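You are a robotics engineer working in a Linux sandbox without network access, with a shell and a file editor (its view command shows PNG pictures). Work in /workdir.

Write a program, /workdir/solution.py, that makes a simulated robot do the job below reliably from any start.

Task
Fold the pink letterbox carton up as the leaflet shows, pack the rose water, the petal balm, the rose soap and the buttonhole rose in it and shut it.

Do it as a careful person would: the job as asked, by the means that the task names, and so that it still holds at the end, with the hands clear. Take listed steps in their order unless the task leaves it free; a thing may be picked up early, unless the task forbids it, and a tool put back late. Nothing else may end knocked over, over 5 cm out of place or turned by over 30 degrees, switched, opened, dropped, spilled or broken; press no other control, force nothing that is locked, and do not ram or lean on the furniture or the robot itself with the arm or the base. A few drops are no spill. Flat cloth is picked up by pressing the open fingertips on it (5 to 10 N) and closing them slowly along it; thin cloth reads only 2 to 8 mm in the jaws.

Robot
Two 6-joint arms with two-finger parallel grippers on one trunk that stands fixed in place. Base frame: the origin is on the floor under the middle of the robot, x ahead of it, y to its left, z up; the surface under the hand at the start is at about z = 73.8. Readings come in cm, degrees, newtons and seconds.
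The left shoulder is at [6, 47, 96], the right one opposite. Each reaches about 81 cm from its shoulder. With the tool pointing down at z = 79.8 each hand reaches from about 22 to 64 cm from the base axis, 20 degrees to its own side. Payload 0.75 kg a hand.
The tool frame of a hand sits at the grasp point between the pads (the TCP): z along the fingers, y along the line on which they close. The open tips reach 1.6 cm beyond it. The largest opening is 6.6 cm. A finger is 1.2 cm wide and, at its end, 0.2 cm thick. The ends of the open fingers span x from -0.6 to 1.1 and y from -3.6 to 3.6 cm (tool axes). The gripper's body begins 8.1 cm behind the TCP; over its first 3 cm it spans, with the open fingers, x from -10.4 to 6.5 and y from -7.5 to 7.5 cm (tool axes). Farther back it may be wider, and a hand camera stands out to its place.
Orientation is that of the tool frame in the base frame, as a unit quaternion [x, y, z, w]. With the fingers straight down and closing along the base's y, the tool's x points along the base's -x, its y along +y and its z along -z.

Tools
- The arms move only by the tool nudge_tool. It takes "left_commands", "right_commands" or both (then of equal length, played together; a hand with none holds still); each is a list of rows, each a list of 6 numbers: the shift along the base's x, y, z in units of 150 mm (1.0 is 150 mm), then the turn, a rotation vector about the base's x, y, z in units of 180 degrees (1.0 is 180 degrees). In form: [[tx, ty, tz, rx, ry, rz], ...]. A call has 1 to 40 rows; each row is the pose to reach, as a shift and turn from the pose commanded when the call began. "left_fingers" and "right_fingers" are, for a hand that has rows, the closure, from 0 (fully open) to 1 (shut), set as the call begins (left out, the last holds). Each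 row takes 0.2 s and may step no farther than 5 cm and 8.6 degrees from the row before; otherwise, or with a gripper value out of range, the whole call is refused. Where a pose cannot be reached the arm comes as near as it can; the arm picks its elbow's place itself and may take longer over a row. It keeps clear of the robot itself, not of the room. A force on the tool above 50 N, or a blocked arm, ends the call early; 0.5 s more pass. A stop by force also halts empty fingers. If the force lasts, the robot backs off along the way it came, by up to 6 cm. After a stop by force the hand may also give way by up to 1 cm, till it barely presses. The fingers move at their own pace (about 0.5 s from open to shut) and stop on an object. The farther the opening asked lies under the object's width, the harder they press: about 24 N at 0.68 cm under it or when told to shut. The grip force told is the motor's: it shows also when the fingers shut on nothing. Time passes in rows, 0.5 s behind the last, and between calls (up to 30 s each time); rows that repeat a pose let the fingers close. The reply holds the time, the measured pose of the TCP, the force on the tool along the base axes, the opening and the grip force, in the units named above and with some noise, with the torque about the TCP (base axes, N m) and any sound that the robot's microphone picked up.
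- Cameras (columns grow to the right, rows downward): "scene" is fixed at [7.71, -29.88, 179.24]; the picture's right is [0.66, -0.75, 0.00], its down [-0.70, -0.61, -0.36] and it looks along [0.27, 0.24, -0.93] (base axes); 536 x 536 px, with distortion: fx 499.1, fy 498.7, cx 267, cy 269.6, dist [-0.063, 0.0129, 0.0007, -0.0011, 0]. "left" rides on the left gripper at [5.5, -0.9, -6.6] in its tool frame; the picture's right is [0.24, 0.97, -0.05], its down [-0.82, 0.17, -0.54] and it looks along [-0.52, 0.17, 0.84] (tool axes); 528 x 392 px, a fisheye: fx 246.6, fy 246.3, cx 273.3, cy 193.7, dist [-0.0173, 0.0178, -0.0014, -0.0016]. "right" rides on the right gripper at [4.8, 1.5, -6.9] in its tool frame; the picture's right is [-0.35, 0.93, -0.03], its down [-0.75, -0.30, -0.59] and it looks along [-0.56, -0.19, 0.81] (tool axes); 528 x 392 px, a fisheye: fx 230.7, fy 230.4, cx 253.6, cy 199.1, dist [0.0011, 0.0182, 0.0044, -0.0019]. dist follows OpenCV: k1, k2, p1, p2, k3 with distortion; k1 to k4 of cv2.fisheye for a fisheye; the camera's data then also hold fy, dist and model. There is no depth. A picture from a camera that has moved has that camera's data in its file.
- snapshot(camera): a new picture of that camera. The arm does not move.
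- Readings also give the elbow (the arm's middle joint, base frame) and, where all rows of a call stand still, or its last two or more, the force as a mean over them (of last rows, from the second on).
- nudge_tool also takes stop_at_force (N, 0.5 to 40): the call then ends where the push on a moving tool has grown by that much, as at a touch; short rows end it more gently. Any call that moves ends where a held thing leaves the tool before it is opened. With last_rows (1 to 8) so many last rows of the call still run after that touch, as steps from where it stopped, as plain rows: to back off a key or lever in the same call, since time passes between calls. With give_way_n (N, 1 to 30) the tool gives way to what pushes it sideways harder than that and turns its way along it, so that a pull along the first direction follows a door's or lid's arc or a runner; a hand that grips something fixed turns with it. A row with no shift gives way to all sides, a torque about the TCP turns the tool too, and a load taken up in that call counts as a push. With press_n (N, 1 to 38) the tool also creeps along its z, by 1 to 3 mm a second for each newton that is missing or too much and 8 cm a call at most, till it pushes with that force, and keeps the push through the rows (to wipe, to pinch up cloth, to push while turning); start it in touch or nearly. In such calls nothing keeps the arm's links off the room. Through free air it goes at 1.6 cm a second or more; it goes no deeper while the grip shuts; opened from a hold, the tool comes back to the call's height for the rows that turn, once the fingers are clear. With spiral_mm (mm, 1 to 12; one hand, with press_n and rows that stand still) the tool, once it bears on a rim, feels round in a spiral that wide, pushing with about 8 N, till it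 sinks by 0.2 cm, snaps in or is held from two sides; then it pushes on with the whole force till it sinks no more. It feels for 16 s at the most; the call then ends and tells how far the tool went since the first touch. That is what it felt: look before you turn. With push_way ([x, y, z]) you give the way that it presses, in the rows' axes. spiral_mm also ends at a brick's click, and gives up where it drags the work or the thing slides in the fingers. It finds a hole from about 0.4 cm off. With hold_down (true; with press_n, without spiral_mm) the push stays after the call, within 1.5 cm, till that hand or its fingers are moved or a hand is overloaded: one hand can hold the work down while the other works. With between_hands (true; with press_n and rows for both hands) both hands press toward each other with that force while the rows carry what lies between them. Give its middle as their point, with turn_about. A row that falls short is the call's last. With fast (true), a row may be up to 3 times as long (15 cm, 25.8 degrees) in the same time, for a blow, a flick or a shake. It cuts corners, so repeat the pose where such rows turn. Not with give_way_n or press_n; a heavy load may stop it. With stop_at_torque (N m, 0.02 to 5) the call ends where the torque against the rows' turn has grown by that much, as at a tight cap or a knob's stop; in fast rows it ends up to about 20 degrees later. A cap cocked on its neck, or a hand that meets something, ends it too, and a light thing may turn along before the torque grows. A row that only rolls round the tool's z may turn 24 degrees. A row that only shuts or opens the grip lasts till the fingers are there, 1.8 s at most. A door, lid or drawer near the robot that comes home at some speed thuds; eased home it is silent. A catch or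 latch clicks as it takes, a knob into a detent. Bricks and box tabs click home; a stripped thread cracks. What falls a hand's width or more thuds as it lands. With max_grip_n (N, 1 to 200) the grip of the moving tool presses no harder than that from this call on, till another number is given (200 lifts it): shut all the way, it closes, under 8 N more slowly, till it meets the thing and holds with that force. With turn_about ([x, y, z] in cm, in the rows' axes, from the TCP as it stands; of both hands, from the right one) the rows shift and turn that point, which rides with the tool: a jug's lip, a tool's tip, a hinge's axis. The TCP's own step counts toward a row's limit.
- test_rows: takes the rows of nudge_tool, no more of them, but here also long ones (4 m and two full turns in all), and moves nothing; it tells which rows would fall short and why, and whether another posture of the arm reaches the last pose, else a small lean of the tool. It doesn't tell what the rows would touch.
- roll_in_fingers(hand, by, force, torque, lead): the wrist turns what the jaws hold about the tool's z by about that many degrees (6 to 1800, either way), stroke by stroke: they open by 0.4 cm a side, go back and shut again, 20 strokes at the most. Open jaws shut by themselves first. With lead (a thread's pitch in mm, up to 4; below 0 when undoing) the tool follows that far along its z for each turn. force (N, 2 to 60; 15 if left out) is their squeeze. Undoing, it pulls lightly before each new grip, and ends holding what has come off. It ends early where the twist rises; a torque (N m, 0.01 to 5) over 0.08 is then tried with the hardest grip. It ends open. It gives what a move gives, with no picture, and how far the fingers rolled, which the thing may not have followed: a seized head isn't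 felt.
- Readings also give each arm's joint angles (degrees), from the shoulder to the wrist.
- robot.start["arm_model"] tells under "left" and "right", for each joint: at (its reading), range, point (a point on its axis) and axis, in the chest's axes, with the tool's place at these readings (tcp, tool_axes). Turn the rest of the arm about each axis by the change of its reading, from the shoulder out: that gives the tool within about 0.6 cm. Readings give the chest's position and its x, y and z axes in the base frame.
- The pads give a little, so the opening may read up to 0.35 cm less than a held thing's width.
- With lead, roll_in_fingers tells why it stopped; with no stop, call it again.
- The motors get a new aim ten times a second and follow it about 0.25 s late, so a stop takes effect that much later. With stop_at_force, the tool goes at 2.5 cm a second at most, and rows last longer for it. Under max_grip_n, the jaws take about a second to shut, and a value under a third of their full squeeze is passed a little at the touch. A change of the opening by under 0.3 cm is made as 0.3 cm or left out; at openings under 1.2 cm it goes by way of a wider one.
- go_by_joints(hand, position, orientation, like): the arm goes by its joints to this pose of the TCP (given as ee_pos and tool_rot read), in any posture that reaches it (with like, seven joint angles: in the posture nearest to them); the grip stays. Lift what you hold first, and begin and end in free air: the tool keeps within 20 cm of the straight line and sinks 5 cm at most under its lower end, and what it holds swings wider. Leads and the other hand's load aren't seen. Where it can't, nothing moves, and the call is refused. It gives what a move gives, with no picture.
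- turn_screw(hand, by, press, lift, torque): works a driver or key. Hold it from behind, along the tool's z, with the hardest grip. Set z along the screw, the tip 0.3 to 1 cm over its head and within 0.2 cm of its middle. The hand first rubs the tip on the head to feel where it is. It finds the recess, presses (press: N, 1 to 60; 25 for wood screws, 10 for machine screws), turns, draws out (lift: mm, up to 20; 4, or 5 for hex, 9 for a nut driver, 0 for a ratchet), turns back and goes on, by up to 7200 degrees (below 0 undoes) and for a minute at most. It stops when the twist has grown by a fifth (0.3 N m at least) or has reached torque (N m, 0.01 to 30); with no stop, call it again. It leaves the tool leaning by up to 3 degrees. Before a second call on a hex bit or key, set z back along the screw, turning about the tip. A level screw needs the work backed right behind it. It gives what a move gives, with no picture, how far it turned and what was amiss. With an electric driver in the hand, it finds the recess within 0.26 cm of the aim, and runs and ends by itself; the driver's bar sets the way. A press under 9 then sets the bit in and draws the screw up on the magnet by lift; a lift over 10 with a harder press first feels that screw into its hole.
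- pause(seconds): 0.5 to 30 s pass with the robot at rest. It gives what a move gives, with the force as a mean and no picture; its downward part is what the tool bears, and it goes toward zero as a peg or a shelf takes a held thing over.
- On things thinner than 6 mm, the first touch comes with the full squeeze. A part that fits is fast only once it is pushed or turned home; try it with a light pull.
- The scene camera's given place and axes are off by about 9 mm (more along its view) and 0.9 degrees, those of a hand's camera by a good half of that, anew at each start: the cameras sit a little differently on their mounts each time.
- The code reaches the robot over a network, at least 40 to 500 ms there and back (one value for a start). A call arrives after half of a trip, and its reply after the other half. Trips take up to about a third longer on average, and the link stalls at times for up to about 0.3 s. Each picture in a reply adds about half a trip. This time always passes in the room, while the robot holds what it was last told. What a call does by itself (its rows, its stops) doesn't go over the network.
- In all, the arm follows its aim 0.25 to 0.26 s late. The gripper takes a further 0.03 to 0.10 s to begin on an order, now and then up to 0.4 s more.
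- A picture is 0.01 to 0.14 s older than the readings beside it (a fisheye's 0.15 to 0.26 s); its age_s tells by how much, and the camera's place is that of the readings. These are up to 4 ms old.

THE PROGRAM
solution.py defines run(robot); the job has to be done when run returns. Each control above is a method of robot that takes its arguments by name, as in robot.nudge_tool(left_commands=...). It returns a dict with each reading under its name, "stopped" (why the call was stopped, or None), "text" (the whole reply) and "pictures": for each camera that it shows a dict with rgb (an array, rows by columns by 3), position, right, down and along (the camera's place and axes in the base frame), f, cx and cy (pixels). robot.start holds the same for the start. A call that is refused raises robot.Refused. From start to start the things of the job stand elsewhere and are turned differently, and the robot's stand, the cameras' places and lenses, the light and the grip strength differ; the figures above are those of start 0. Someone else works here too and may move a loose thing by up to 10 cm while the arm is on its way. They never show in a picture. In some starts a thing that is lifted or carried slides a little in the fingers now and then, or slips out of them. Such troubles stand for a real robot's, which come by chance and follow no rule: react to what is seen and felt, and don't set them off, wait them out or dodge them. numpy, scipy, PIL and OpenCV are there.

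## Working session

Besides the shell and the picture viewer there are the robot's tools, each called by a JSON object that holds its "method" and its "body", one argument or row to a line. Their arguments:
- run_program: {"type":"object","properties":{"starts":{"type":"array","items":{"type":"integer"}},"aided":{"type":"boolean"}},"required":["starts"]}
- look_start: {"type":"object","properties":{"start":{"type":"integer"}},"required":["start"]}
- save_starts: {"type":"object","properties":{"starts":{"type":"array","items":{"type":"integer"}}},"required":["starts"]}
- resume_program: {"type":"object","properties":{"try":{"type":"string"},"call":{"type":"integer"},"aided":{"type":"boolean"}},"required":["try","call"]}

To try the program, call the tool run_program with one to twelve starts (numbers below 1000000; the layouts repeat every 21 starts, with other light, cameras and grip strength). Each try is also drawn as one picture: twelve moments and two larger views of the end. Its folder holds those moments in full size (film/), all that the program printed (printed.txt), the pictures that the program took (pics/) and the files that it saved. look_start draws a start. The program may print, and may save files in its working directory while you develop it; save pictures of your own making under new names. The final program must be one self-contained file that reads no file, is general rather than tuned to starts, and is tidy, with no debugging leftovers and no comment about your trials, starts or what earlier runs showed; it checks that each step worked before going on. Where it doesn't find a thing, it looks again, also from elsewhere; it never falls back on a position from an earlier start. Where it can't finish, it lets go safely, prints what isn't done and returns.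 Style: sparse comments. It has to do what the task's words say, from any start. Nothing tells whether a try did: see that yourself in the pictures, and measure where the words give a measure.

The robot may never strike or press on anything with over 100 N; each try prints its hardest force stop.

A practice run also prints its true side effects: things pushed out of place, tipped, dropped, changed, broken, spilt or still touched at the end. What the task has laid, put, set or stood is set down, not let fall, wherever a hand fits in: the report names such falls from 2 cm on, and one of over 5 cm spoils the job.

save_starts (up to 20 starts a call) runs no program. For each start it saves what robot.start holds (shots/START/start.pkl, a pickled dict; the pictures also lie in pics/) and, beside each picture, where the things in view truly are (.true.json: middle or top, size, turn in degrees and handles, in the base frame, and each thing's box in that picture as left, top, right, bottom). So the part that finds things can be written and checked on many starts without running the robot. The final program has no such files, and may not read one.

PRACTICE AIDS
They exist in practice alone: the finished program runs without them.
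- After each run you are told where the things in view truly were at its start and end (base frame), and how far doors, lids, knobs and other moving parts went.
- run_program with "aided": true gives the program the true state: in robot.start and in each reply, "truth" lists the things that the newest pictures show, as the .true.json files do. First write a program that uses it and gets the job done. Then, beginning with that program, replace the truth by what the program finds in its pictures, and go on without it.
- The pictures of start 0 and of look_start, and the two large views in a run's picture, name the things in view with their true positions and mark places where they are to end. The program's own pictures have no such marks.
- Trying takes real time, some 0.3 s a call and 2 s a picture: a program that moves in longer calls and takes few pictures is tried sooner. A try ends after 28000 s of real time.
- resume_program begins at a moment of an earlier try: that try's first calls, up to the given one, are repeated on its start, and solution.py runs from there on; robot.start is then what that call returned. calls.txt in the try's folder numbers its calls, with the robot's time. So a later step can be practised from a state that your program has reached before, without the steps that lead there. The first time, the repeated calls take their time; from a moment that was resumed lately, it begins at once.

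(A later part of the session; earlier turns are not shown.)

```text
truly, at the start (base frame, cm): pink letterbox carton middle [42.8, -3.1, 74.4], turned 163.0 degrees; rose water middle [53.7, 34.4, 75.5], turned -56.0 degrees; pink letterbox carton inside top [42.7, -3.2, 74.5], turned 163.0 degrees; petal balm middle [45.5, -41.1, 75.3], turned 11.0 degrees; rose soap middle [30.5, 31.4, 75.3], turned 170.0 degrees; buttonhole rose middle [58.3, -35.6, 77.0], turned -98.0 degrees; pink letterbox carton lid middle [36.7, -23.3, 74.4], turned to 0.0 degrees (shut 90.0, open 0.0); pink letterbox carton back wall middle [39.7, -13.4, 74.4], turned to -0.0 degrees (shut 90.0, open 0.0); pink letterbox carton right lid wing middle [25.4, -20.2, 74.4], turned to 0.0 degrees (shut 90.0, open 0.0); pink letterbox carton right back ear middle [27.4, -9.7, 74.4], turned to 0.0 degrees (shut 90.0, open 0.0); pink letterbox carton left lid wing middle [47.9, -27.0, 74.4], turned to 0.0 degrees (shut 90.0, open 0.0); pink letterbox carton right front ear middle [33.6, 10.9, 74.4], turned to -0.0 degrees (shut 90.0, open 0.0); pink letterbox carton left back ear middle [52.0, -17.1, 74.4], turned to 0.0 degrees (shut 90.0, open 0.0); pink letterbox carton lid flap middle [33.9, -32.7, 74.4], turned to 0.0 degrees (shut 90.0, open 0.0); pink letterbox carton right side middle [30.5, 0.6, 74.4], turned to 0.0 degrees (shut 90.0, open 0.0); pink letterbox carton front wall middle [45.9, 7.3, 74.4], turned to -0.0 degrees (shut 90.0, open 0.0)
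truly, at the end (base frame, cm): pink letterbox carton wall top middle [43.1, 8.9, 79.7], turned to 90.6 degrees (shut 90.0, open 0.0); pink letterbox carton front wall middle [43.1, 9.2, 77.0], turned to 89.5 degrees (shut 90.0, open 0.0); pink letterbox carton lid flap middle [43.0, 8.1, 77.4], turned to 87.2 degrees (shut 90.0, open 0.0); pink letterbox carton inner wall middle [43.1, 8.5, 77.0], turned to 88.6 degrees (shut 90.0, open 0.0); pink letterbox carton lid middle [42.4, 0.4, 79.6], turned to 92.6 degrees (shut 90.0, open 0.0); pink letterbox carton back wall middle [41.8, -7.2, 77.0], turned to 87.6 degrees (shut 90.0, open 0.0); pink letterbox carton left side middle [52.6, 0.2, 77.0], turned to 89.6 degrees (shut 90.0, open 0.0); pink letterbox carton right lid wing middle [32.9, 1.5, 77.6], turned to 93.3 degrees (shut 90.0, open 0.0); pink letterbox carton right side middle [32.3, 1.9, 77.0], turned to 89.6 degrees (shut 90.0, open 0.0); leaflet middle [78.2, 9.5, 87.5], turned -83.0 degrees
truly, parts that move: pink letterbox carton lid turns from 90 (shut) to 0 (open) degrees: 0 at the start, -0.2 to 92.6 on the way, 92.6 at the end; pink letterbox carton back wall turns from 90 (shut) to 0 (open) degrees: -0 at the start, -0.2 to 90.5 on the way, 87.6 at the end; pink letterbox carton right lid wing turns from 90 (shut) to 0 (open) degrees: 0 at the start, 0 to 162.1 on the way, 93.3 at the end; pink letterbox carton right back ear turns from 90 (shut) to 0 (open) degrees: 0 at the start, -72.8 to 157 on the way, 89.5 at the end; pink letterbox carton left lid wing turns from 90 (shut) to 0 (open) degrees: 0 at the start, 0 to 161.8 on the way, 93.3 at the end; pink letterbox carton right front ear turns from 90 (shut) to 0 (open) degrees: -0 at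 the start, -67.1 to 149.8 on the way, 89.6 at the end; pink letterbox carton left back ear turns from 90 (shut) to 0 (open) degrees: 0 at the start, -67.8 to 155.5 on the way, 89.5 at the end; pink letterbox carton lid flap turns from 90 (shut) to 0 (open) degrees: 0 at the start, -17.1 to 121 on the way, 87.2 at the end
The carton is folded, packed and shut.

start 115: the program ran to its end; ended at 1275 s after 535 calls; force stops 0; side effects: none; picture: runs/098_start115/film.png
truly, at the start (base frame, cm): pink letterbox carton middle [43.3, -1.1, 74.7], turned 153.0 degrees; rose water middle [41.2, 27.4, 76.0], turned 32.0 degrees; pink letterbox carton inside top [43.3, -1.2, 74.9], turned 153.0 degrees; petal balm middle [29.0, -39.1, 75.7], turned 140.0 degrees; rose soap middle [62.8, 21.4, 75.7], turned 11.0 degrees; buttonhole rose middle [50.7, -40.7, 77.4], turned -74.0 degrees; pink letterbox carton left lid wing middle [44.1, -25.5, 74.7], turned to 0.0 degrees (shut 90.0, open 0.0); pink letterbox carton right side middle [31.9, 4.8, 74.7], turned to 0.0 degrees (shut 90.0, open 0.0); pink letterbox carton right front ear middle [36.8, 14.3, 74.7], turned to -0.0 degrees (shut 90.0, open 0.0); pink letterbox carton lid middle [33.8, -19.9, 74.7], turned to 0.0 degrees (shut 90.0, open 0.0); pink letterbox carton left back ear middle [49.9, -16.4, 74.7], turned to 0.0 degrees (shut 90.0, open 0.0); pink letterbox carton lid flap middle [29.3, -28.7, 74.7], turned to 0.0 degrees (shut 90.0, open 0.0); pink letterbox carton front wall middle [48.3, 8.6, 74.7], turned to -0.0 degrees (shut 90.0, open 0.0); pink letterbox carton wall top middle [49.6, 11.3, 74.7], turned to -0.0 degrees (shut 90.0, open 0.0); pink letterbox carton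 back wall middle [38.4, -10.7, 74.7], turned to -0.0 degrees (shut 90.0, open 0.0); pink letterbox carton right back ear middle [27.1, -4.8, 74.7], turned to 0.0 degrees (shut 90.0, open 0.0)
truly, at the end (base frame, cm): pink letterbox carton middle [42.4, 1.2, 74.7], turned 174.0 degrees; pink letterbox carton wall top middle [43.1, 9.0, 80.0], turned to 91.6 degrees (shut 90.0, open 0.0); pink letterbox carton front wall middle [43.2, 9.3, 77.4], turned to 89.5 degrees (shut 90.0, open 0.0); pink letterbox carton inner wall middle [43.1, 8.6, 77.4], turned to 87.6 degrees (shut 90.0, open 0.0); pink letterbox carton lid flap middle [43.1, 8.2, 77.2], turned to 85.3 degrees (shut 90.0, open 0.0); pink letterbox carton back wall middle [41.6, -7.0, 77.4], turned to 87.8 degrees (shut 90.0, open 0.0); pink letterbox carton lid middle [42.3, 0.5, 79.7], turned to 94.5 degrees (shut 90.0, open 0.0); pink letterbox carton right lid wing middle [32.9, 1.7, 77.7], turned to 96.9 degrees (shut 90.0, open 0.0); pink letterbox carton left side middle [52.5, 0.2, 77.4], turned to 89.7 degrees (shut 90.0, open 0.0); pink letterbox carton right side middle [32.3, 2.2, 77.4], turned to 89.7 degrees (shut 90.0, open 0.0); leaflet middle [76.0, -6.0, 87.9], turned -110.0 degrees
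truly, parts that move: pink letterbox carton left lid wing turns from 90 (shut) to 0 (open) degrees: 0 at the start, 0 to 172 on the way, 99.3 at the end; pink letterbox carton right side turns from 90 (shut) to 0 (open) degrees: 0 at the start, 0 to 160 on the way, 89.7 at the end; pink letterbox carton right front ear turns from 90 (shut) to 0 (open) degrees: -0 at the start, -68 to 149.1 on the way, 89.6 at the end; pink letterbox carton lid turns from 90 (shut) to 0 (open) degrees: 0 at the start, 0 to 94.5 on the way, 94.5 at the end; pink letterbox carton left back ear turns from 90 (shut) to 0 (open) degrees: 0 at the start, -69 to 154.7 on the way, 89.4 at the end; pink letterbox carton lid flap turns from 90 (shut) to 0 (open) degrees: 0 at the start, -17.5 to 121.9 on the way, 85.3 at the end; pink letterbox carton front wall turns from 90 (shut) to 0 (open) degrees: -0 at the start, -0 to 90.5 on the way, 89.5 at the end; pink letterbox carton wall top turns from 90 (shut) to 0 (open) degrees: -0 at the start, -0 to 97.9 on the way, 91.6 at the end
The carton is folded, packed and shut.

start 116: the program ran to its end; ended at 1079 s after 469 calls; force stops 0; side effects: none; picture: runs/098_start116/film.png
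truly, at the start (base frame, cm): pink letterbox carton middle [48.3, 3.3, 73.9], turned 172.0 degrees; rose water middle [35.0, -34.6, 75.2], turned -162.0 degrees; pink letterbox carton inside top [48.3, 3.2, 74.1], turned 172.0 degrees; petal balm middle [73.7, 35.0, 75.1], turned -141.0 degrees; rose soap middle [44.8, 36.8, 75.0], turned 4.0 degrees; buttonhole rose middle [56.3, -36.1, 75.4], turned 105.0 degrees; pink letterbox carton right lid wing middle [33.8, -16.3, 73.9], turned to 0.0 degrees (shut 90.0, open 0.0); pink letterbox carton lid middle [45.4, -17.6, 73.9], turned to 0.0 degrees (shut 90.0, open 0.0); pink letterbox carton right back ear middle [34.2, -5.6, 73.9], turned to 0.0 degrees (shut 90.0, open 0.0); pink letterbox carton back wall middle [46.8, -7.4, 73.9], turned to -0.0 degrees (shut 90.0, open 0.0); pink letterbox carton lid flap middle [44.1, -27.4, 73.9], turned to 0.0 degrees (shut 90.0, open 0.0); pink letterbox carton left lid wing middle [57.0, -19.5, 73.9], turned to 0.0 degrees (shut 90.0, open 0.0); pink letterbox carton right front ear middle [37.1, 15.7, 73.9], turned to -0.0 degrees (shut 90.0, open 0.0); pink letterbox carton right side middle [35.6, 5.1, 73.9], turned to 0.0 degrees (shut 90.0, open 0.0); pink letterbox carton left back ear middle [59.5, -9.1, 73.9], turned to 0.0 degrees (shut 90.0, open 0.0); pink letterbox carton front wall middle [49.8, 14.1, 73.9], turned to -0.0 degrees (shut 90.0, open 0.0)
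truly, at the end (base frame, cm): pink letterbox carton middle [43.5, 0.1, 73.9], turned 171.0 degrees; rose water middle [49.1, 1.4, 75.5], turned 81.0 degrees; pink letterbox carton inside top [43.4, 0.0, 74.1], turned 171.0 degrees; petal balm middle [73.7, 35.0, 75.1], turned -141.0 degrees; rose soap middle [38.9, 3.5, 75.3], turned -103.0 degrees; buttonhole rose middle [42.7, -4.3, 75.7], turned 77.0 degrees; pink letterbox carton lid flap middle [38.7, -28.7, 78.1], turned to 69.0 degrees (shut 90.0, open 0.0); leaflet middle [76.2, 5.5, 87.1], turned -94.0 degrees; pink letterbox carton right lid wing middle [30.7, -19.2, 77.1], turned to 95.6 degrees (shut 90.0, open 0.0); pink letterbox carton lid middle [40.1, -20.7, 75.0], turned to 5.8 degrees (shut 90.0, open 0.0); pink letterbox carton left lid wing middle [49.3, -22.3, 77.1], turned to 99.2 degrees (shut 90.0, open 0.0); pink letterbox carton wall top middle [44.7, 7.9, 79.3], turned to 89.8 degrees (shut 90.0, open 0.0); pink letterbox carton front wall middle [44.8, 8.2, 76.6], turned to 89.5 degrees (shut 90.0, open 0.0); pink letterbox carton inner wall middle [44.7, 7.5, 76.6], turned to 89.5 degrees (shut 90.0, open 0.0)
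truly, parts that move: pink letterbox carton right lid wing turns from 90 (shut) to 0 (open) degrees: 0 at the start, 0 to 165.5 on the way, 95.6 at the end; pink letterbox carton lid turns from 90 (shut) to 0 (open) degrees: 0 at the start, -0.1 to 31.4 on the way, 5.8 at the end; pink letterbox carton right back ear turns from 90 (shut) to 0 (open) degrees: 0 at the start, -74.3 to 150.6 on the way, 86.7 at the end; pink letterbox carton back wall turns from 90 (shut) to 0 (open) degrees: -0 at the start, -0.6 to 82.6 on the way, 1.3 at the end; pink letterbox carton lid flap turns from 90 (shut) to 0 (open) degrees: 0 at the start, -15.8 to 121.9 on the way, 69 at the end; pink letterbox carton left lid wing turns from 90 (shut) to 0 (open) degrees: 0 at the start, 0 to 171.5 on the way, 99.2 at the end; pink letterbox carton right front ear turns from 90 (shut) to 0 (open) degrees: -0 at the start, -68.5 to 147.8 on the way, 89.6 at the end; pink letterbox carton right side turns from 90 (shut) to 0 (open) degrees: 0 at the start, 0 to 159.7 on the way, 89.4 at the end
Not done: packing the gifts, shutting the lid (could not pack).

start 117: the program ran to its end; ended at 1237 s after 494 calls; force stops 0; side effects: none; picture: runs/098_start117/film.png
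truly, at the start (base frame, cm): pink letterbox carton middle [41.9, 7.8, 74.6], turned 175.0 degrees; rose water middle [33.0, -41.8, 75.7], turned -172.0 degrees; pink letterbox carton inside top [41.9, 7.7, 74.7], turned 175.0 degrees; petal balm middle [43.8, 39.6, 75.6], turned 111.0 degrees; rose soap middle [33.0, 40.1, 75.6], turned -65.0 degrees; buttonhole rose middle [54.4, -24.3, 76.6], turned -95.0 degrees; pink letterbox carton inner wall middle [43.3, 24.5, 74.6], turned to -0.0 degrees (shut 90.0, open 0.0); pink letterbox carton wall top middle [43.1, 21.6, 74.6], turned to -0.0 degrees (shut 90.0, open 0.0); pink letterbox carton front wall middle [42.8, 18.6, 74.6], turned to -0.0 degrees (shut 90.0, open 0.0); pink letterbox carton right back ear middle [28.3, -1.8, 74.6], turned to 0.0 degrees (shut 90.0, open 0.0); pink letterbox carton right lid wing middle [28.5, -12.6, 74.6], turned to 0.0 degrees (shut 90.0, open 0.0); pink letterbox carton right front ear middle [30.1, 19.6, 74.6], turned to -0.0 degrees (shut 90.0, open 0.0); pink letterbox carton left front ear middle [55.6, 17.5, 74.6], turned to -0.0 degrees (shut 90.0, open 0.0); pink letterbox carton back wall middle [41.1, -3.0, 74.6], turned to -0.0 degrees (shut 90.0, open 0.0); pink letterbox carton lid middle [40.2, -13.2, 74.6], turned to 0.0 degrees (shut 90.0, open 0.0); pink letterbox carton right side middle [29.2, 8.9, 74.6], turned to 0.0 degrees (shut 90.0, open 0.0)
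truly, at the end (base frame, cm): pink letterbox carton wall top middle [43.2, 7.7, 79.9], turned to 92.2 degrees (shut 90.0, open 0.0); pink letterbox carton front wall middle [43.2, 8.1, 77.2], turned to 89.5 degrees (shut 90.0, open 0.0); pink letterbox carton inner wall middle [43.1, 7.4, 77.2], turned to 87.1 degrees (shut 90.0, open 0.0); pink letterbox carton lid flap middle [43.1, 6.9, 77.4], turned to 86.6 degrees (shut 90.0, open 0.0); pink letterbox carton back wall middle [40.8, -8.2, 77.2], turned to 87.8 degrees (shut 90.0, open 0.0); pink letterbox carton lid middle [41.9, -0.7, 79.7], turned to 93.2 degrees (shut 90.0, open 0.0); pink letterbox carton right lid wing middle [32.6, 1.0, 77.7], turned to 97.6 degrees (shut 90.0, open 0.0); pink letterbox carton right side middle [32.0, 1.5, 77.2], turned to 89.7 degrees (shut 90.0, open 0.0); pink letterbox carton left side middle [52.1, -1.5, 77.2], turned to 89.7 degrees (shut 90.0, open 0.0); leaflet middle [72.4, 10.4, 87.7], turned -85.0 degrees
truly, parts that move: pink letterbox carton inner wall turns from 90 (shut) to 0 (open) degrees: -0 at the start, -0 to 100.5 on the way, 87.1 at the end; pink letterbox carton wall top turns from 90 (shut) to 0 (open) degrees: -0 at the start, -0 to 97.4 on the way, 92.2 at the end; pink letterbox carton front wall turns from 90 (shut) to 0 (open) degrees: -0 at the start, -0 to 90.4 on the way, 89.5 at the end; pink letterbox carton right back ear turns from 90 (shut) to 0 (open) degrees: 0 at the start, -72.8 to 150.4 on the way, 89.5 at the end; pink letterbox carton right lid wing turns from 90 (shut) to 0 (open) degrees: 0 at the start, 0 to 169.1 on the way, 97.6 at the end; pink letterbox carton right front ear turns from 90 (shut) to 0 (open) degrees: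 -0 at the start, -66.2 to 149.4 on the way, 89.6 at the end; pink letterbox carton left front ear turns from 90 (shut) to 0 (open) degrees: -0 at the start, -60.2 to 150.5 on the way, 89.6 at the end; pink letterbox carton back wall turns from 90 (shut) to 0 (open) degrees: -0 at the start, -0.4 to 90.3 on the way, 87.8 at the end
The carton is folded, packed and shut.

start 118: the program ran to its end; ended at 1520 s after 685 calls; force stops 0; side effects: none; picture: runs/098_start118/film.png
truly, at the start (base frame, cm): pink letterbox carton middle [41.9, 3.8, 74.9], turned -169.0 degrees; rose water middle [43.1, -36.2, 76.2], turned -99.0 degrees; pink letterbox carton inside top [41.9, 3.6, 75.1], turned -169.0 degrees; petal balm middle [59.2, 27.6, 76.1], turned 40.0 degrees; rose soap middle [26.5, 28.4, 75.8], turned -141.0 degrees; buttonhole rose middle [57.6, -31.2, 77.6], turned -117.0 degrees; pink letterbox carton right front ear middle [27.3, 11.9, 74.9], turned to -0.0 degrees (shut 90.0, open 0.0); pink letterbox carton front wall middle [39.8, 14.4, 74.9], turned to -0.0 degrees (shut 90.0, open 0.0); pink letterbox carton wall top middle [39.3, 17.4, 74.9], turned to -0.0 degrees (shut 90.0, open 0.0); pink letterbox carton inner wall middle [38.7, 20.2, 74.9], turned to -0.0 degrees (shut 90.0, open 0.0); pink letterbox carton right lid wing middle [34.4, -19.5, 74.9], turned to 0.0 degrees (shut 90.0, open 0.0); pink letterbox carton right back ear middle [31.3, -9.2, 74.9], turned to 0.0 degrees (shut 90.0, open 0.0); pink letterbox carton right side middle [29.3, 1.4, 74.9], turned to 0.0 degrees (shut 90.0, open 0.0); pink letterbox carton lid middle [45.9, -17.0, 74.9], turned to -0.0 degrees (shut 90.0, open 0.0); pink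 letterbox carton back wall middle [43.9, -6.8, 74.9], turned to -0.0 degrees (shut 90.0, open 0.0); pink letterbox carton left front ear middle [52.4, 16.8, 74.9], turned to -0.0 degrees (shut 90.0, open 0.0)
truly, at the end (base frame, cm): pink letterbox carton middle [42.3, 1.1, 74.9], turned 174.0 degrees; pink letterbox carton wall top middle [43.1, 8.9, 80.2], turned to 91.8 degrees (shut 90.0, open 0.0); pink letterbox carton front wall middle [43.2, 9.2, 77.6], turned to 89.5 degrees (shut 90.0, open 0.0); pink letterbox carton inner wall middle [43.1, 8.5, 77.6], turned to 87.4 degrees (shut 90.0, open 0.0); pink letterbox carton lid flap middle [43.0, 8.1, 77.4], turned to 85.7 degrees (shut 90.0, open 0.0); pink letterbox carton back wall middle [41.4, -7.1, 77.6], turned to 88.1 degrees (shut 90.0, open 0.0); pink letterbox carton lid middle [42.2, 0.4, 80.0], turned to 94.2 degrees (shut 90.0, open 0.0); pink letterbox carton right lid wing middle [32.8, 1.7, 77.9], turned to 96.1 degrees (shut 90.0, open 0.0); pink letterbox carton left side middle [52.4, 0.0, 77.6], turned to 89.7 degrees (shut 90.0, open 0.0); pink letterbox carton right side middle [32.2, 2.2, 77.6], turned to 89.6 degrees (shut 90.0, open 0.0); leaflet middle [72.9, 0.6, 88.1], turned -80.0 degrees
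truly, parts that move: pink letterbox carton right front ear turns from 90 (shut) to 0 (open) degrees: -0 at the start, -67.6 to 150.4 on the way, 89.6 at the end; pink letterbox carton front wall turns from 90 (shut) to 0 (open) degrees: -0 at the start, -0 to 90.6 on the way, 89.5 at the end; pink letterbox carton wall top turns from 90 (shut) to 0 (open) degrees: -0 at the start, -0 to 97.7 on the way, 91.8 at the end; pink letterbox carton inner wall turns from 90 (shut) to 0 (open) degrees: -0 at the start, -0 to 109.5 on the way, 87.4 at the end; pink letterbox carton right lid wing turns from 90 (shut) to 0 (open) degrees: 0 at the start, 0 to 166.8 on the way, 96.1 at the end; pink letterbox carton right back ear turns from 90 (shut) to 0 (open) degrees: 0 at the start, -74.6 to 152.8 on the way, 89.5 at the end; pink letterbox carton right side turns from 90 (shut) to 0 (open) degrees: 0 at the start, 0 to 159.8 on the way, 89.6 at the end; pink letterbox carton lid turns from 90 (shut) to 0 (open) degrees: -0 at the start, -0 to 94.2 on the way, 94.2 at the end
The carton is folded, packed and shut.

start 119: the program ran to its end; ended at 1030 s after 424 calls; force stops 0; side effects: none; picture: runs/098_start119/film.png
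truly, at the start (base frame, cm): pink letterbox carton middle [42.5, 0.4, 74.3], turned -178.0 degrees; rose water middle [43.6, 39.8, 75.5], turned 146.0 degrees; pink letterbox carton inside top [42.5, 0.3, 74.5], turned -178.0 degrees; petal balm middle [62.7, 25.8, 75.4], turned -16.0 degrees; rose soap middle [39.6, -45.1, 75.3], turned 66.0 degrees; buttonhole rose middle [39.2, -37.1, 76.2], turned 78.0 degrees; pink letterbox carton right front ear middle [29.3, 10.7, 74.3], turned to -0.0 degrees (shut 90.0, open 0.0); pink letterbox carton right back ear middle [30.1, -10.8, 74.3], turned to 0.0 degrees (shut 90.0, open 0.0); pink letterbox carton right lid wing middle [31.5, -21.4, 74.3], turned to 0.0 degrees (shut 90.0, open 0.0); pink letterbox carton right side middle [29.7, 0.0, 74.3], turned to 0.0 degrees (shut 90.0, open 0.0); pink letterbox carton back wall middle [42.9, -10.4, 74.3], turned to -0.0 degrees (shut 90.0, open 0.0); pink letterbox carton lid middle [43.2, -20.7, 74.3], turned to 0.0 degrees (shut 90.0, open 0.0); pink letterbox carton front wall middle [42.1, 11.2, 74.3], turned to -0.0 degrees (shut 90.0, open 0.0); pink letterbox carton wall top middle [42.0, 14.2, 74.3], turned to -0.0 degrees (shut 90.0, open 0.0); pink letterbox carton inner wall middle [41.9, 17.2, 74.3], turned to -0.0 degrees (shut 90.0, open 0.0); pink letterbox carton lid flap middle [43.6, -30.5, 74.3], turned to 0.0 degrees (shut 90.0, open 0.0)
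truly, at the end (base frame, cm): pink letterbox carton wall top middle [43.9, 7.6, 79.6], turned to 91.0 degrees (shut 90.0, open 0.0); pink letterbox carton lid flap middle [43.8, 6.8, 77.7], turned to 88.2 degrees (shut 90.0, open 0.0); pink letterbox carton front wall middle [43.9, 8.0, 77.0], turned to 89.5 degrees (shut 90.0, open 0.0); pink letterbox carton inner wall middle [43.8, 7.3, 77.0], turned to 88.2 degrees (shut 90.0, open 0.0); pink letterbox carton back wall middle [41.9, -8.4, 77.0], turned to 87.6 degrees (shut 90.0, open 0.0); pink letterbox carton lid middle [42.8, -0.9, 79.8], turned to 91.4 degrees (shut 90.0, open 0.0); pink letterbox carton right lid wing middle [33.4, 0.7, 77.7], turned to 93.8 degrees (shut 90.0, open 0.0); pink letterbox carton left side middle [53.0, -1.4, 77.0], turned to 89.6 degrees (shut 90.0, open 0.0); pink letterbox carton right side middle [32.8, 1.1, 77.0], turned to 89.6 degrees (shut 90.0, open 0.0); leaflet middle [75.5, -9.0, 87.5], turned -87.0 degrees
truly, parts that move: pink letterbox carton right front ear turns from 90 (shut) to 0 (open) degrees: -0 at the start, -68 to 149.2 on the way, 89.6 at the end; pink letterbox carton right back ear turns from 90 (shut) to 0 (open) degrees: 0 at the start, -73.2 to 159.8 on the way, 89.5 at the end; pink letterbox carton right lid wing turns from 90 (shut) to 0 (open) degrees: 0 at the start, 0 to 163.2 on the way, 93.8 at the end; pink letterbox carton right side turns from 90 (shut) to 0 (open) degrees: 0 at the start, 0 to 159.3 on the way, 89.6 at the end; pink letterbox carton back wall turns from 90 (shut) to 0 (open) degrees: -0 at the start, -0.3 to 90.2 on the way, 87.6 at the end; pink letterbox carton lid turns from 90 (shut) to 0 (open) degrees: 0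 at the start, -0.1 to 91.4 on the way, 91.4 at the end; pink letterbox carton front wall turns from 90 (shut) to 0 (open) degrees: -0 at the start, -0 to 90.5 on the way, 89.5 at the end; pink letterbox carton wall top turns from 90 (shut) to 0 (open) degrees: -0 at the start, -0 to 97.7 on the way, 91 at the end
The carton is folded, packed and shut.

start 120: the program ran to its end; ended at 669 s after 375 calls; force stops 0; side effects: none; picture: runs/098_start120/film.png
truly, at the start (base frame, cm): pink letterbox carton middle [41.9, -0.3, 73.9], turned -159.0 degrees; rose water middle [38.0, 29.8, 75.0], turned -14.0 degrees; pink letterbox carton inside top [41.9, -0.4, 74.0], turned -159.0 degrees; petal balm middle [35.1, 39.8, 75.0], turned 62.0 degrees; rose soap middle [61.5, -33.2, 74.9], turned 167.0 degrees; buttonhole rose middle [48.0, -44.7, 76.7], turned -100.0 degrees; pink letterbox carton wall top middle [36.9, 12.6, 73.9], turned to -0.0 degrees (shut 90.0, open 0.0); pink letterbox carton front wall middle [38.0, 9.8, 73.9], turned to -0.0 degrees (shut 90.0, open 0.0); pink letterbox carton inner wall middle [35.9, 15.4, 73.9], turned to -0.0 degrees (shut 90.0, open 0.0); pink letterbox carton right back ear middle [33.8, -14.9, 73.9], turned to 0.0 degrees (shut 90.0, open 0.0); pink letterbox carton left front ear middle [50.0, 14.3, 73.9], turned to -0.0 degrees (shut 90.0, open 0.0); pink letterbox carton right lid wing middle [38.6, -24.5, 73.9], turned to 0.0 degrees (shut 90.0, open 0.0); pink letterbox carton back wall middle [45.7, -10.4, 73.9], turned to -0.0 degrees (shut 90.0, open 0.0); pink letterbox carton lid middle [49.4, -20.0, 73.9], turned to 0.0 degrees (shut 90.0, open 0.0); pink letterbox carton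 right front ear middle [26.1, 5.2, 73.9], turned to -0.0 degrees (shut 90.0, open 0.0); pink letterbox carton left side middle [53.8, 4.3, 73.9], turned to 0.0 degrees (shut 90.0, open 0.0)
truly, at the end (base frame, cm): pink letterbox carton middle [42.4, 3.9, 73.9], turned -174.0 degrees; rose water middle [32.8, 29.4, 75.0], turned -13.0 degrees; pink letterbox carton inside top [42.4, 3.7, 74.0], turned -174.0 degrees; petal balm middle [35.1, 39.8, 75.0], turned 62.0 degrees; rose soap middle [61.5, -33.2, 74.9], turned 167.0 degrees; buttonhole rose middle [48.0, -44.7, 76.7], turned -100.0 degrees; pink letterbox carton inner wall middle [40.6, 20.5, 73.9], turned to 0.0 degrees (shut 90.0, open 0.0); pink letterbox carton wall top middle [40.9, 17.6, 73.9], turned to 0.0 degrees (shut 90.0, open 0.0); pink letterbox carton lid flap middle [45.5, -26.9, 73.9], turned to 0.0 degrees (shut 90.0, open 0.0); pink letterbox carton front wall middle [41.2, 14.7, 73.9], turned to 0.0 degrees (shut 90.0, open 0.0); pink letterbox carton lid middle [44.5, -17.1, 73.9], turned to -0.0 degrees (shut 90.0, open 0.0); pink letterbox carton right lid wing middle [32.9, -18.7, 73.9], turned to 0.1 degrees (shut 90.0, open 0.0); pink letterbox carton left front ear middle [54.0, 15.9, 73.9], turned to 0.0 degrees (shut 90.0, open 0.0); pink letterbox carton right front ear middle [28.5, 13.3, 73.9], turned to 0.0 degrees (shut 90.0, open 0.0); pink letterbox carton left lid wing middle [56.3, -16.3, 73.9], turned to 0.1 degrees (shut 90.0, open 0.0); pink letterbox carton back wall middle [43.5, -6.9, 73.9], turned to 0.0 degrees (shut 90.0, open 0.0)
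truly, parts that move: pink letterbox carton wall top turns from 90 (shut) to 0 (open) degrees: -0 at the start, -0 to -0 on the way, 0 at the end; pink letterbox carton front wall turns from 90 (shut) to 0 (open) degrees: -0 at the start, -0 to -0 on the way, 0 at the end; pink letterbox carton inner wall turns from 90 (shut) to 0 (open) degrees: -0 at the start, -0 to -0 on the way, 0 at the end; pink letterbox carton right back ear turns from 90 (shut) to 0 (open) degrees: 0 at the start, 0 to 0 on the way, 0 at the end; pink letterbox carton left front ear turns from 90 (shut) to 0 (open) degrees: -0 at the start, -0 to -0 on the way, 0 at the end; pink letterbox carton right lid wing turns from 90 (shut) to 0 (open) degrees: 0 at the start, 0 to 0.1 on the way, 0.1 at the end; pink letterbox carton back wall turns from 90 (shut) to 0 (open) degrees: -0 at the start, -0 to -0 on the way, 0 at the end; pink letterbox carton lid turns from 90 (shut) to 0 (open) degrees: 0 at the start, 0 to 0 on the way, -0 at the end
Not done: folding the carton, packing the gifts, shutting the lid (could not slide the carton into reach).

start 122: the program ran to its end; ended at 1108 s after 483 calls; force stops 0; side effects: none; picture: runs/098_start122/film.png
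truly, at the start (base frame, cm): pink letterbox carton middle [41.4, -0.9, 75.0], turned 161.0 degrees; rose water middle [65.5, 27.5, 76.1], turned -113.0 degrees; pink letterbox carton inside top [41.3, -1.0, 75.2], turned 161.0 degrees; petal balm middle [44.8, 22.6, 76.1], turned -112.0 degrees; rose soap middle [29.9, -48.7, 76.0], turned -95.0 degrees; buttonhole rose middle [54.7, -30.8, 77.7], turned -64.0 degrees; pink letterbox carton right front ear middle [32.7, 13.4, 75.0], turned to -0.0 degrees (shut 90.0, open 0.0); pink letterbox carton right side middle [29.2, 3.2, 75.0], turned to 0.0 degrees (shut 90.0, open 0.0); pink letterbox carton front wall middle [44.9, 9.4, 75.0], turned to -0.0 degrees (shut 90.0, open 0.0); pink letterbox carton wall top middle [45.8, 12.2, 75.0], turned to -0.0 degrees (shut 90.0, open 0.0); pink letterbox carton inner wall middle [46.7, 15.0, 75.0], turned to -0.0 degrees (shut 90.0, open 0.0); pink letterbox carton right back ear middle [25.8, -7.0, 75.0], turned to 0.0 degrees (shut 90.0, open 0.0); pink letterbox carton lid middle [34.6, -20.9, 75.0], turned to 0.0 degrees (shut 90.0, open 0.0); pink letterbox carton right lid wing middle [23.4, -17.5, 75.0], turned to 0.0 degrees (shut 90.0, open 0.0); pink letterbox carton back wall middle [37.9, -11.1, 75.0], turned to -0.0 degrees (shut 90.0, open 0.0); pink letterbox carton left front ear middle [57.0, 5.2, 75.0], turned to -0.0 degrees (shut 90.0, open 0.0)
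truly, at the end (base frame, cm): pink letterbox carton wall top middle [43.7, 7.7, 80.3], turned to 91.0 degrees (shut 90.0, open 0.0); pink letterbox carton front wall middle [43.7, 8.0, 77.7], turned to 89.5 degrees (shut 90.0, open 0.0); pink letterbox carton inner wall middle [43.6, 7.3, 77.7], turned to 88.2 degrees (shut 90.0, open 0.0); pink letterbox carton lid flap middle [43.6, 6.8, 77.7], turned to 86.2 degrees (shut 90.0, open 0.0); pink letterbox carton back wall middle [42.1, -8.4, 77.7], turned to 87.8 degrees (shut 90.0, open 0.0); pink letterbox carton lid middle [42.8, -0.8, 80.1], turned to 93.6 degrees (shut 90.0, open 0.0); pink letterbox carton left side middle [53.0, -1.1, 77.7], turned to 89.7 degrees (shut 90.0, open 0.0); pink letterbox carton right lid wing middle [33.3, 0.4, 78.1], turned to 92.3 degrees (shut 90.0, open 0.0); pink letterbox carton right side middle [32.8, 0.8, 77.7], turned to 89.7 degrees (shut 90.0, open 0.0); leaflet middle [76.9, -3.6, 88.1], turned -87.0 degrees
truly, parts that move: pink letterbox carton right front ear turns from 90 (shut) to 0 (open) degrees: -0 at the start, -68.3 to 148.4 on the way, 89.6 at the end; pink letterbox carton right side turns from 90 (shut) to 0 (open) degrees: 0 at the start, 0 to 159.4 on the way, 89.7 at the end; pink letterbox carton front wall turns from 90 (shut) to 0 (open) degrees: -0 at the start, -0 to 90.5 on the way, 89.5 at the end; pink letterbox carton wall top turns from 90 (shut) to 0 (open) degrees: -0 at the start, -0 to 97.6 on the way, 91 at the end; pink letterbox carton inner wall turns from 90 (shut) to 0 (open) degrees: -0 at the start, -0 to 110.7 on the way, 88.2 at the end; pink letterbox carton right back ear turns from 90 (shut) to 0 (open) degrees: 0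 at the start, -73.3 to 156.2 on the way, 89.3 at the end; pink letterbox carton lid turns from 90 (shut) to 0 (open) degrees: 0 at the start, -0.2 to 93.6 on the way, 93.6 at the end; pink letterbox carton right lid wing turns from 90 (shut) to 0 (open) degrees: 0 at the start, 0 to 160.9 on the way, 92.3 at the end
The carton is folded, packed and shut.

start 123: the program ran to its end; ended at 925 s after 409 calls; force stops 0; side effects: none; picture: runs/098_start123/film.png
truly, at the start (base frame, cm): pink letterbox carton middle [43.1, 5.2, 73.4], turned 168.0 degrees; rose water middle [54.3, 25.4, 74.4], turned -127.0 degrees; pink letterbox carton inside top [43.1, 5.0, 73.5], turned 168.0 degrees; petal balm middle [46.7, 34.0, 74.5], turned -74.0 degrees; rose soap middle [41.2, -40.8, 74.4], turned 105.0 degrees; buttonhole rose middle [53.7, -44.0, 75.4], turned -76.0 degrees; pink letterbox carton front wall middle [45.3, 15.8, 73.4], turned to -0.0 degrees (shut 90.0, open 0.0); pink letterbox carton wall top middle [45.9, 18.7, 73.4], turned to -0.0 degrees (shut 90.0, open 0.0); pink letterbox carton right front ear middle [32.8, 18.3, 73.4], turned to -0.0 degrees (shut 90.0, open 0.0); pink letterbox carton right side middle [30.6, 7.8, 73.4], turned to 0.0 degrees (shut 90.0, open 0.0); pink letterbox carton inner wall middle [46.5, 21.6, 73.4], turned to -0.0 degrees (shut 90.0, open 0.0); pink letterbox carton right lid wing middle [27.2, -13.4, 73.4], turned to 0.0 degrees (shut 90.0, open 0.0); pink letterbox carton lid middle [38.8, -15.5, 73.4], turned to -0.0 degrees (shut 90.0, open 0.0); pink letterbox carton left front ear middle [57.9, 13.1, 73.4], turned to -0.0 degrees (shut 90.0, open 0.0); pink letterbox carton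 back wall middle [40.9, -5.4, 73.4], turned to -0.0 degrees (shut 90.0, open 0.0); pink letterbox carton left side middle [55.7, 2.6, 73.4], turned to 0.0 degrees (shut 90.0, open 0.0)
truly, at the end (base frame, cm): pink letterbox carton middle [42.4, 0.3, 73.4], turned 172.0 degrees; pink letterbox carton wall top middle [43.5, 8.0, 78.7], turned to 91.6 degrees (shut 90.0, open 0.0); pink letterbox carton front wall middle [43.5, 8.4, 76.0], turned to 89.5 degrees (shut 90.0, open 0.0); pink letterbox carton inner wall middle [43.4, 7.7, 76.0], turned to 87.6 degrees (shut 90.0, open 0.0); pink letterbox carton lid flap middle [43.4, 7.2, 76.3], turned to 86.8 degrees (shut 90.0, open 0.0); pink letterbox carton back wall middle [41.3, -7.9, 76.0], turned to 87.7 degrees (shut 90.0, open 0.0); pink letterbox carton lid middle [42.3, -0.4, 78.6], turned to 93.0 degrees (shut 90.0, open 0.0); pink letterbox carton right lid wing middle [33.0, 1.2, 76.5], turned to 95.8 degrees (shut 90.0, open 0.0); pink letterbox carton left side middle [52.5, -1.1, 76.0], turned to 89.7 degrees (shut 90.0, open 0.0); pink letterbox carton right side middle [32.4, 1.6, 76.0], turned to 89.7 degrees (shut 90.0, open 0.0); leaflet middle [75.7, 3.1, 86.5], turned -94.0 degrees
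truly, parts that move: pink letterbox carton front wall turns from 90 (shut) to 0 (open) degrees: -0 at the start, -0 to 90.5 on the way, 89.5 at the end; pink letterbox carton wall top turns from 90 (shut) to 0 (open) degrees: -0 at the start, -0 to 98.3 on the way, 91.6 at the end; pink letterbox carton right front ear turns from 90 (shut) to 0 (open) degrees: -0 at the start, -68.4 to 151.4 on the way, 89.6 at the end; pink letterbox carton right side turns from 90 (shut) to 0 (open) degrees: 0 at the start, 0 to 159.3 on the way, 89.7 at the end; pink letterbox carton inner wall turns from 90 (shut) to 0 (open) degrees: -0 at the start, -0 to 105.6 on the way, 87.6 at the end; pink letterbox carton right lid wing turns from 90 (shut) to 0 (open) degrees: 0 at the start, 0 to 166.8 on the way, 95.8 at the end; pink letterbox carton lid turns from 90 (shut) to 0 (open) degrees: -0 at the start, -0 to 93 on the way, 93 at the end; pink letterbox carton left front ear turns from 90 (shut) to 0 (open) degrees: -0 at the start, -61.3 to 150.2 on the way, 89.6 at the end
The carton is folded, packed and shut.
```

```bash
cd /workdir && cat n.sh && ./n.sh 098 170 | head -150; wc -l src/*.py
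```

```text
#!/bin/bash
# notable lines of a run
for d in /workdir/runs/$1*; do echo "== $(basename $d) $(grep -oE '^[0-9]+s [a-z ]+' $d/trace.txt | cut -d' ' -f2,4 | uniq -c | awk '$1>2 || ($1==2 && $2!~/fold|bend|crease|lock/) {printf "%sx%s ",$1,$2}')"; python3 - $d/trace.txt "${2:-150}" <<'P'
import sys,re,collections
L=[l.rstrip() for l in open(sys.argv[1])]; w=int(sys.argv[2]); prev=None; seen=set()
for i,l in enumerate(L):
    if l.startswith('CHECKPOINT'): continue
    step=re.match(r'\d+s ',l); nxt=L[i+1] if i+1<len(L) else ''
    if l.startswith(('  level','  side','cal ')) or 'click' in l: continue
    if l.startswith('  GIFT ERR'):
        k=re.sub(r'[-\d. ]+','',l)[:30]
        if k in seen: continue
        seen.add(k); l=l.replace('array','').replace('  ',' ')
    if step and not re.search(r'ERR \[|tilt',l) and not re.match(r'[a-z]',L[i-1]): continue
    m=re.match(r'  \[\d+\].*err \[(.*)\]',l)
    if m and max(abs(float(x)) for x in m[1].split())<0.6: continue
    print(l[:w])
P
done
== 098_start107 2xslide 2xslide 2x 
  [324] water at [32.3 32.2] 32 err [1.1 0.6]
  inside {'ater': [5.9, -1.7], 'rose': [-0.8, 3.9], 'soap': [-4.9, -2.3], 'balm': [1.1, -1.8]}
The carton is folded, packed and shut.
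== 098_start109 2xlift 2xlift 2xraise 2x 
lift a side: the jaws shut to 0.0 cm
214s lift a side [115] c43.7,6.5 y179 fe-=4 side-=0 a0.58
lift the front wall: the jaws shut to 0.0 cm
448s lift the front [211] c43.8,7.0 y-180 front=0 inner=-0 top=3 a0.45
  !! 234 {'stopped in row 2 (left hand)': 'the held thing left the tool; the commanded pose is now the measured one'}
raise the back wall: the jaws shut to 0.0 cm
668s raise the back [313] c43.0,0.7 y174 back=-0 lid=1 flap=1 a0.54
  [385] water at [35.9 43.3] 44 err [0.9 0.6]
  inside {'ater': [-5.9, -2.5], 'rose': [0.9, 3.1], 'soap': [5.2, -2.0], 'balm': [-0.6, -1.4]}
1062s push the back  [465] c42.8,1.3 y174 back=32 be-=89 lid=32 a0.43  ERR [ 0.24 -0.2 ] -0.2
The carton is folded, packed and shut.
== 098_start113 2xslide 3xbend 2x 
118s slide the cart [60] c43.2,-6.9 y6  a0.67
  !! 164 {'stopped in row 2 (right hand)': 'the held thing left the tool; the commanded pose is now the measured one'}
  [298] water at [ 30.8 -37.1] 72 err [0.4 0.7]
  LIMIT 354 left reach 59.5 lo [-57. -25.  33.  -2.  81.  -7.] hi [ -5.  52. 113.   1.  90.  24.]
  [357]  rose at [ 42.3 -48.7] 324 err [ 0.7 -0.2]
  inside {'ater': [5.3, -1.8], 'rose': [-1.0, 4.3], 'soap': [-5.2, -1.3], 'balm': [0.2, -1.7]}
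The carton is folded, packed and shut.
== 098_start114 2x 
126s slide the cart [59] c42.8,6.2 y178  a0.74
700s bend the flap  [268] c42.8,-0.2 y174 back=1 lid=6 flap=69 a0.41  ERR [0.07 0.37] 0.0
  [292] water at [53.3 34.9] 124 err [-0.3  0.8]
  inside {'ater': [-5.1, -1.5], 'rose': [0.5, 3.9], 'soap': [5.3, -2.6], 'balm': [-0.5, -2.0]}
The carton is folded, packed and shut.
== 098_start115 11xslide 4xslide 2x 
  [51] water at [41.  27.1] 32 err [-0.9 -0.5]
  !! 282 {'stopped in row 3 (left hand)': 'the held thing left the tool; the commanded pose is now the measured one'}
  [437] water at [34.1 31.9] 32 err [-0.8 -0.7]
  inside {'ater': [-5.4, -1.5], 'rose': [0.2, 4.0], 'soap': [4.9, -1.4], 'balm': [-1.3, -2.6]}
The carton is folded, packed and shut.
== 098_start116 
126s slide the cart [59] c44.2,6.7 y180  a0.64
  !! 153 {'stopped in row 3 (left hand)': 'the held thing left the tool; the commanded pose is now the measured one'}
  [173] water at [ 35.9 -34.4] 20 err [1.2 0. ]
  [296] water at [ 33.8 -41.9] 156 err [ 0.9 -0.4]
  [311]  balm NOT SEEN
pack: the petal balm is not where it seemed
  inside {'ater': [-5.4, -1.0]}
  [323]  balm NOT SEEN
pack: the petal balm is not where it seemed
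  inside {'ater': [-5.4, -1.0]}
  [350]  rose at [ 55.9 -35.3] 20 err [-0.1  0.6]
  [365]  balm NOT SEEN
pack: the petal balm is not where it seemed
  inside {'ater': [-5.4, -1.0], 'rose': [0.5, 4.2], 'soap': [5.2, -2.3]}
  [378]  balm NOT SEEN
pack: the petal balm is not where it seemed
  inside {'ater': [-5.4, -1.0], 'rose': [0.3, 4.0], 'soap': [5.2, -2.3]}
  [390]  balm NOT SEEN
pack: the petal balm is not where it seemed
  inside {'ater': [-5.4, -1.0], 'rose': [0.3, 4.0], 'soap': [5.2, -2.3]}
  [404]  balm NOT SEEN
pack: the petal balm is not where it seemed
  inside {'ater': [-5.4, -1.0], 'rose': [0.3, 4.0], 'soap': [5.2, -2.3]}
  [417]  balm NOT SEEN
pack: the petal balm is not where it seemed
  inside {'ater': [-5.4, -1.0], 'rose': [0.5, 4.2], 'soap': [5.2, -2.3]}
  [431]  balm NOT SEEN
pack: the petal balm is not where it seemed
  inside {'ater': [-5.4, -1.0], 'rose': [0.3, 4.0], 'soap': [5.2, -2.3]}
  [446]  balm NOT SEEN
pack: the petal balm is not where it seemed
  inside {'ater': [-5.4, -1.0], 'rose': [0.3, 4.0], 'soap': [5.1, -2.3]}
  [459]  balm NOT SEEN
pack: the petal balm is not where it seemed
Not done: packing the gifts, shutting the lid (could not pack).
== 098_start117 3xlift 2x 
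  [51]  rose at [ 55.3 -23.3] 332 err [1.  0.6]
  [53]  rose at [ 55.1 -23.3] 332 err [0.8 0.6]
 GIFT ERR 66 buttonhole rose None (([ 53.45, -35.08, 74.49]), np.float64(50.0))
 GIFT ERR 69 rose water None (([ 32.95, -41.38, 74.49]), -172.0)
lift a side: the jaws shut to 0.0 cm
306s lift a side [130] c42.0,4.8 y179 fe+=0 side+=0 a0.53
lift a side: the jaws shut to 0.0 cm
355s lift a side [155] c42.1,4.9 y179 fe+=4 side+=0 a0.54
  !! 224 {'stopped in row 3 (left hand)': 'the held thing left the tool; the commanded pose is now the measured one'}
  [249] water at [ 34.1 -41.3] 8 err [1.2 0.1]
  [381] water at [ 40.1 -44. ] 8 err [1.3 0.2]
pack: the jaws shut to 0.0 cm
  inside {'soap': [5.9, -6.3], 'balm': [-6.5, -1.9]}
  [441]  rose at [ 53.7 -34.2] 28 err [0.3 0.9]
  inside {'rose': [0.7, 3.8], 'soap': [5.4, -2.7], 'balm': [-0.3, -2.6]}
1212s  [485] c42.1,0.0 y172 back=88 lid=69 flap=66 a0.45  ERR [ 0.56 -0.03] -0.0
The carton is folded, packed and shut.
== 098_start118 15xslide 11xslide 2x 
  !! 336 {'stopped in row 3 (left hand)': 'the held thing left the tool; the commanded pose is now the measured one'}
  [356] water at [ 42.8 -35.6] 80 err [-0.2  1. ]
  [605]  soap at [33.2 30.1] 40 err [-5.2 -2. ]
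pack: the jaws shut to 0.0 cm
  inside {'ater': [-5.1, -1.5], 'balm': [-0.5, -2.0]}
  inside {'ater': [-5.3, -1.9], 'rose': [0.5, 3.5], 'soap': [5.3, -2.6], 'balm': [-0.5, -2.0]}
The carton is folded, packed and shut.
== 098_start119 2x 
  [69]  rose at [ 38.7 -35.8] 4 err [-0.8  0.7]
  [328]  balm at [55.7 32.2] 0 err [-1.   0.3]
  [354]  rose at [ 51.7 -40.3] 52 err [-0.8 -0.3]
pack: the jaws shut to 2.64 cm
  inside {'ater': [5.1, -1.0], 'soap': [-5.0, -2.2], 'balm': [0.7, -1.8]}
  inside {'ater': [5.1, -1.0], 'rose': [-1.6, 4.3], 'soap': [-4.3, -2.7], 'balm': [0.7, -1.8]}
991s push the back  [406] c42.9,-0.6 y173 back=33 lid=30 flap=67 a0.42  ERR [ 0.22 -0.32] 0.0 lid=20/30
The carton is folded, packed and shut.
== 098_start120 30xslide 
  [51] water at [37.1 30.4] 168 err [-1.   0.2]
Not done: folding the carton, packing the gifts, shutting the lid (could not slide the carton into reach).
== 098_start122 2xslide 5xslide 2x 
776s bend a wing in [346] c42.8,-0.3 y174 back=36 wing-=68 lid=27 a0.46  ERR [-0.26  0.18] -0.2
  [380] water at [65.9 28.3] 68 err [0.5 0.7]
  [389] water at [55.8 34.1] 64 err [0.2 0.7]
  inside {'ater': [-5.1, -1.5], 'rose': [0.3, 4.2], 'soap': [5.3, -2.9], 'balm': [-0.5, -1.7]}
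The carton is folded, packed and shut.
== 098_start123 2x 
  [51] water at [54.8 26.2] 52 err [0.7 0.8]
  !! 169 {'stopped in row 3 (left hand)': 'the held thing left the tool; the commanded pose is now the measured one'}
636s bend a wing in [279] c42.5,-0.1 y172 back=33 wing-=68 lid=27 a0.47  ERR [-0.18  0.29] -0.9
  [312] water at [56.  30.1] 8 err [ 0.9 -0. ]
  inside {'ater': [5.5, -0.9], 'rose': [-0.8, 4.0], 'soap': [-5.2, -2.9], 'balm': [0.5, -2.2]}
The carton is folded, packed and shut.
  171 src/a_geometry.py
  103 src/b_carton.py
   68 src/c_blank.py
  209 src/d_arms.py
   94 src/e_calibrate.py
  128 src/f_track.py
  122 src/g_gifts.py
   87 src/g_grips.py
  206 src/h_job.py
  301 src/i_fold.py
  243 src/j_pack.py
   72 src/k_shut.py
   38 src/l_run.py
 1842 total
```

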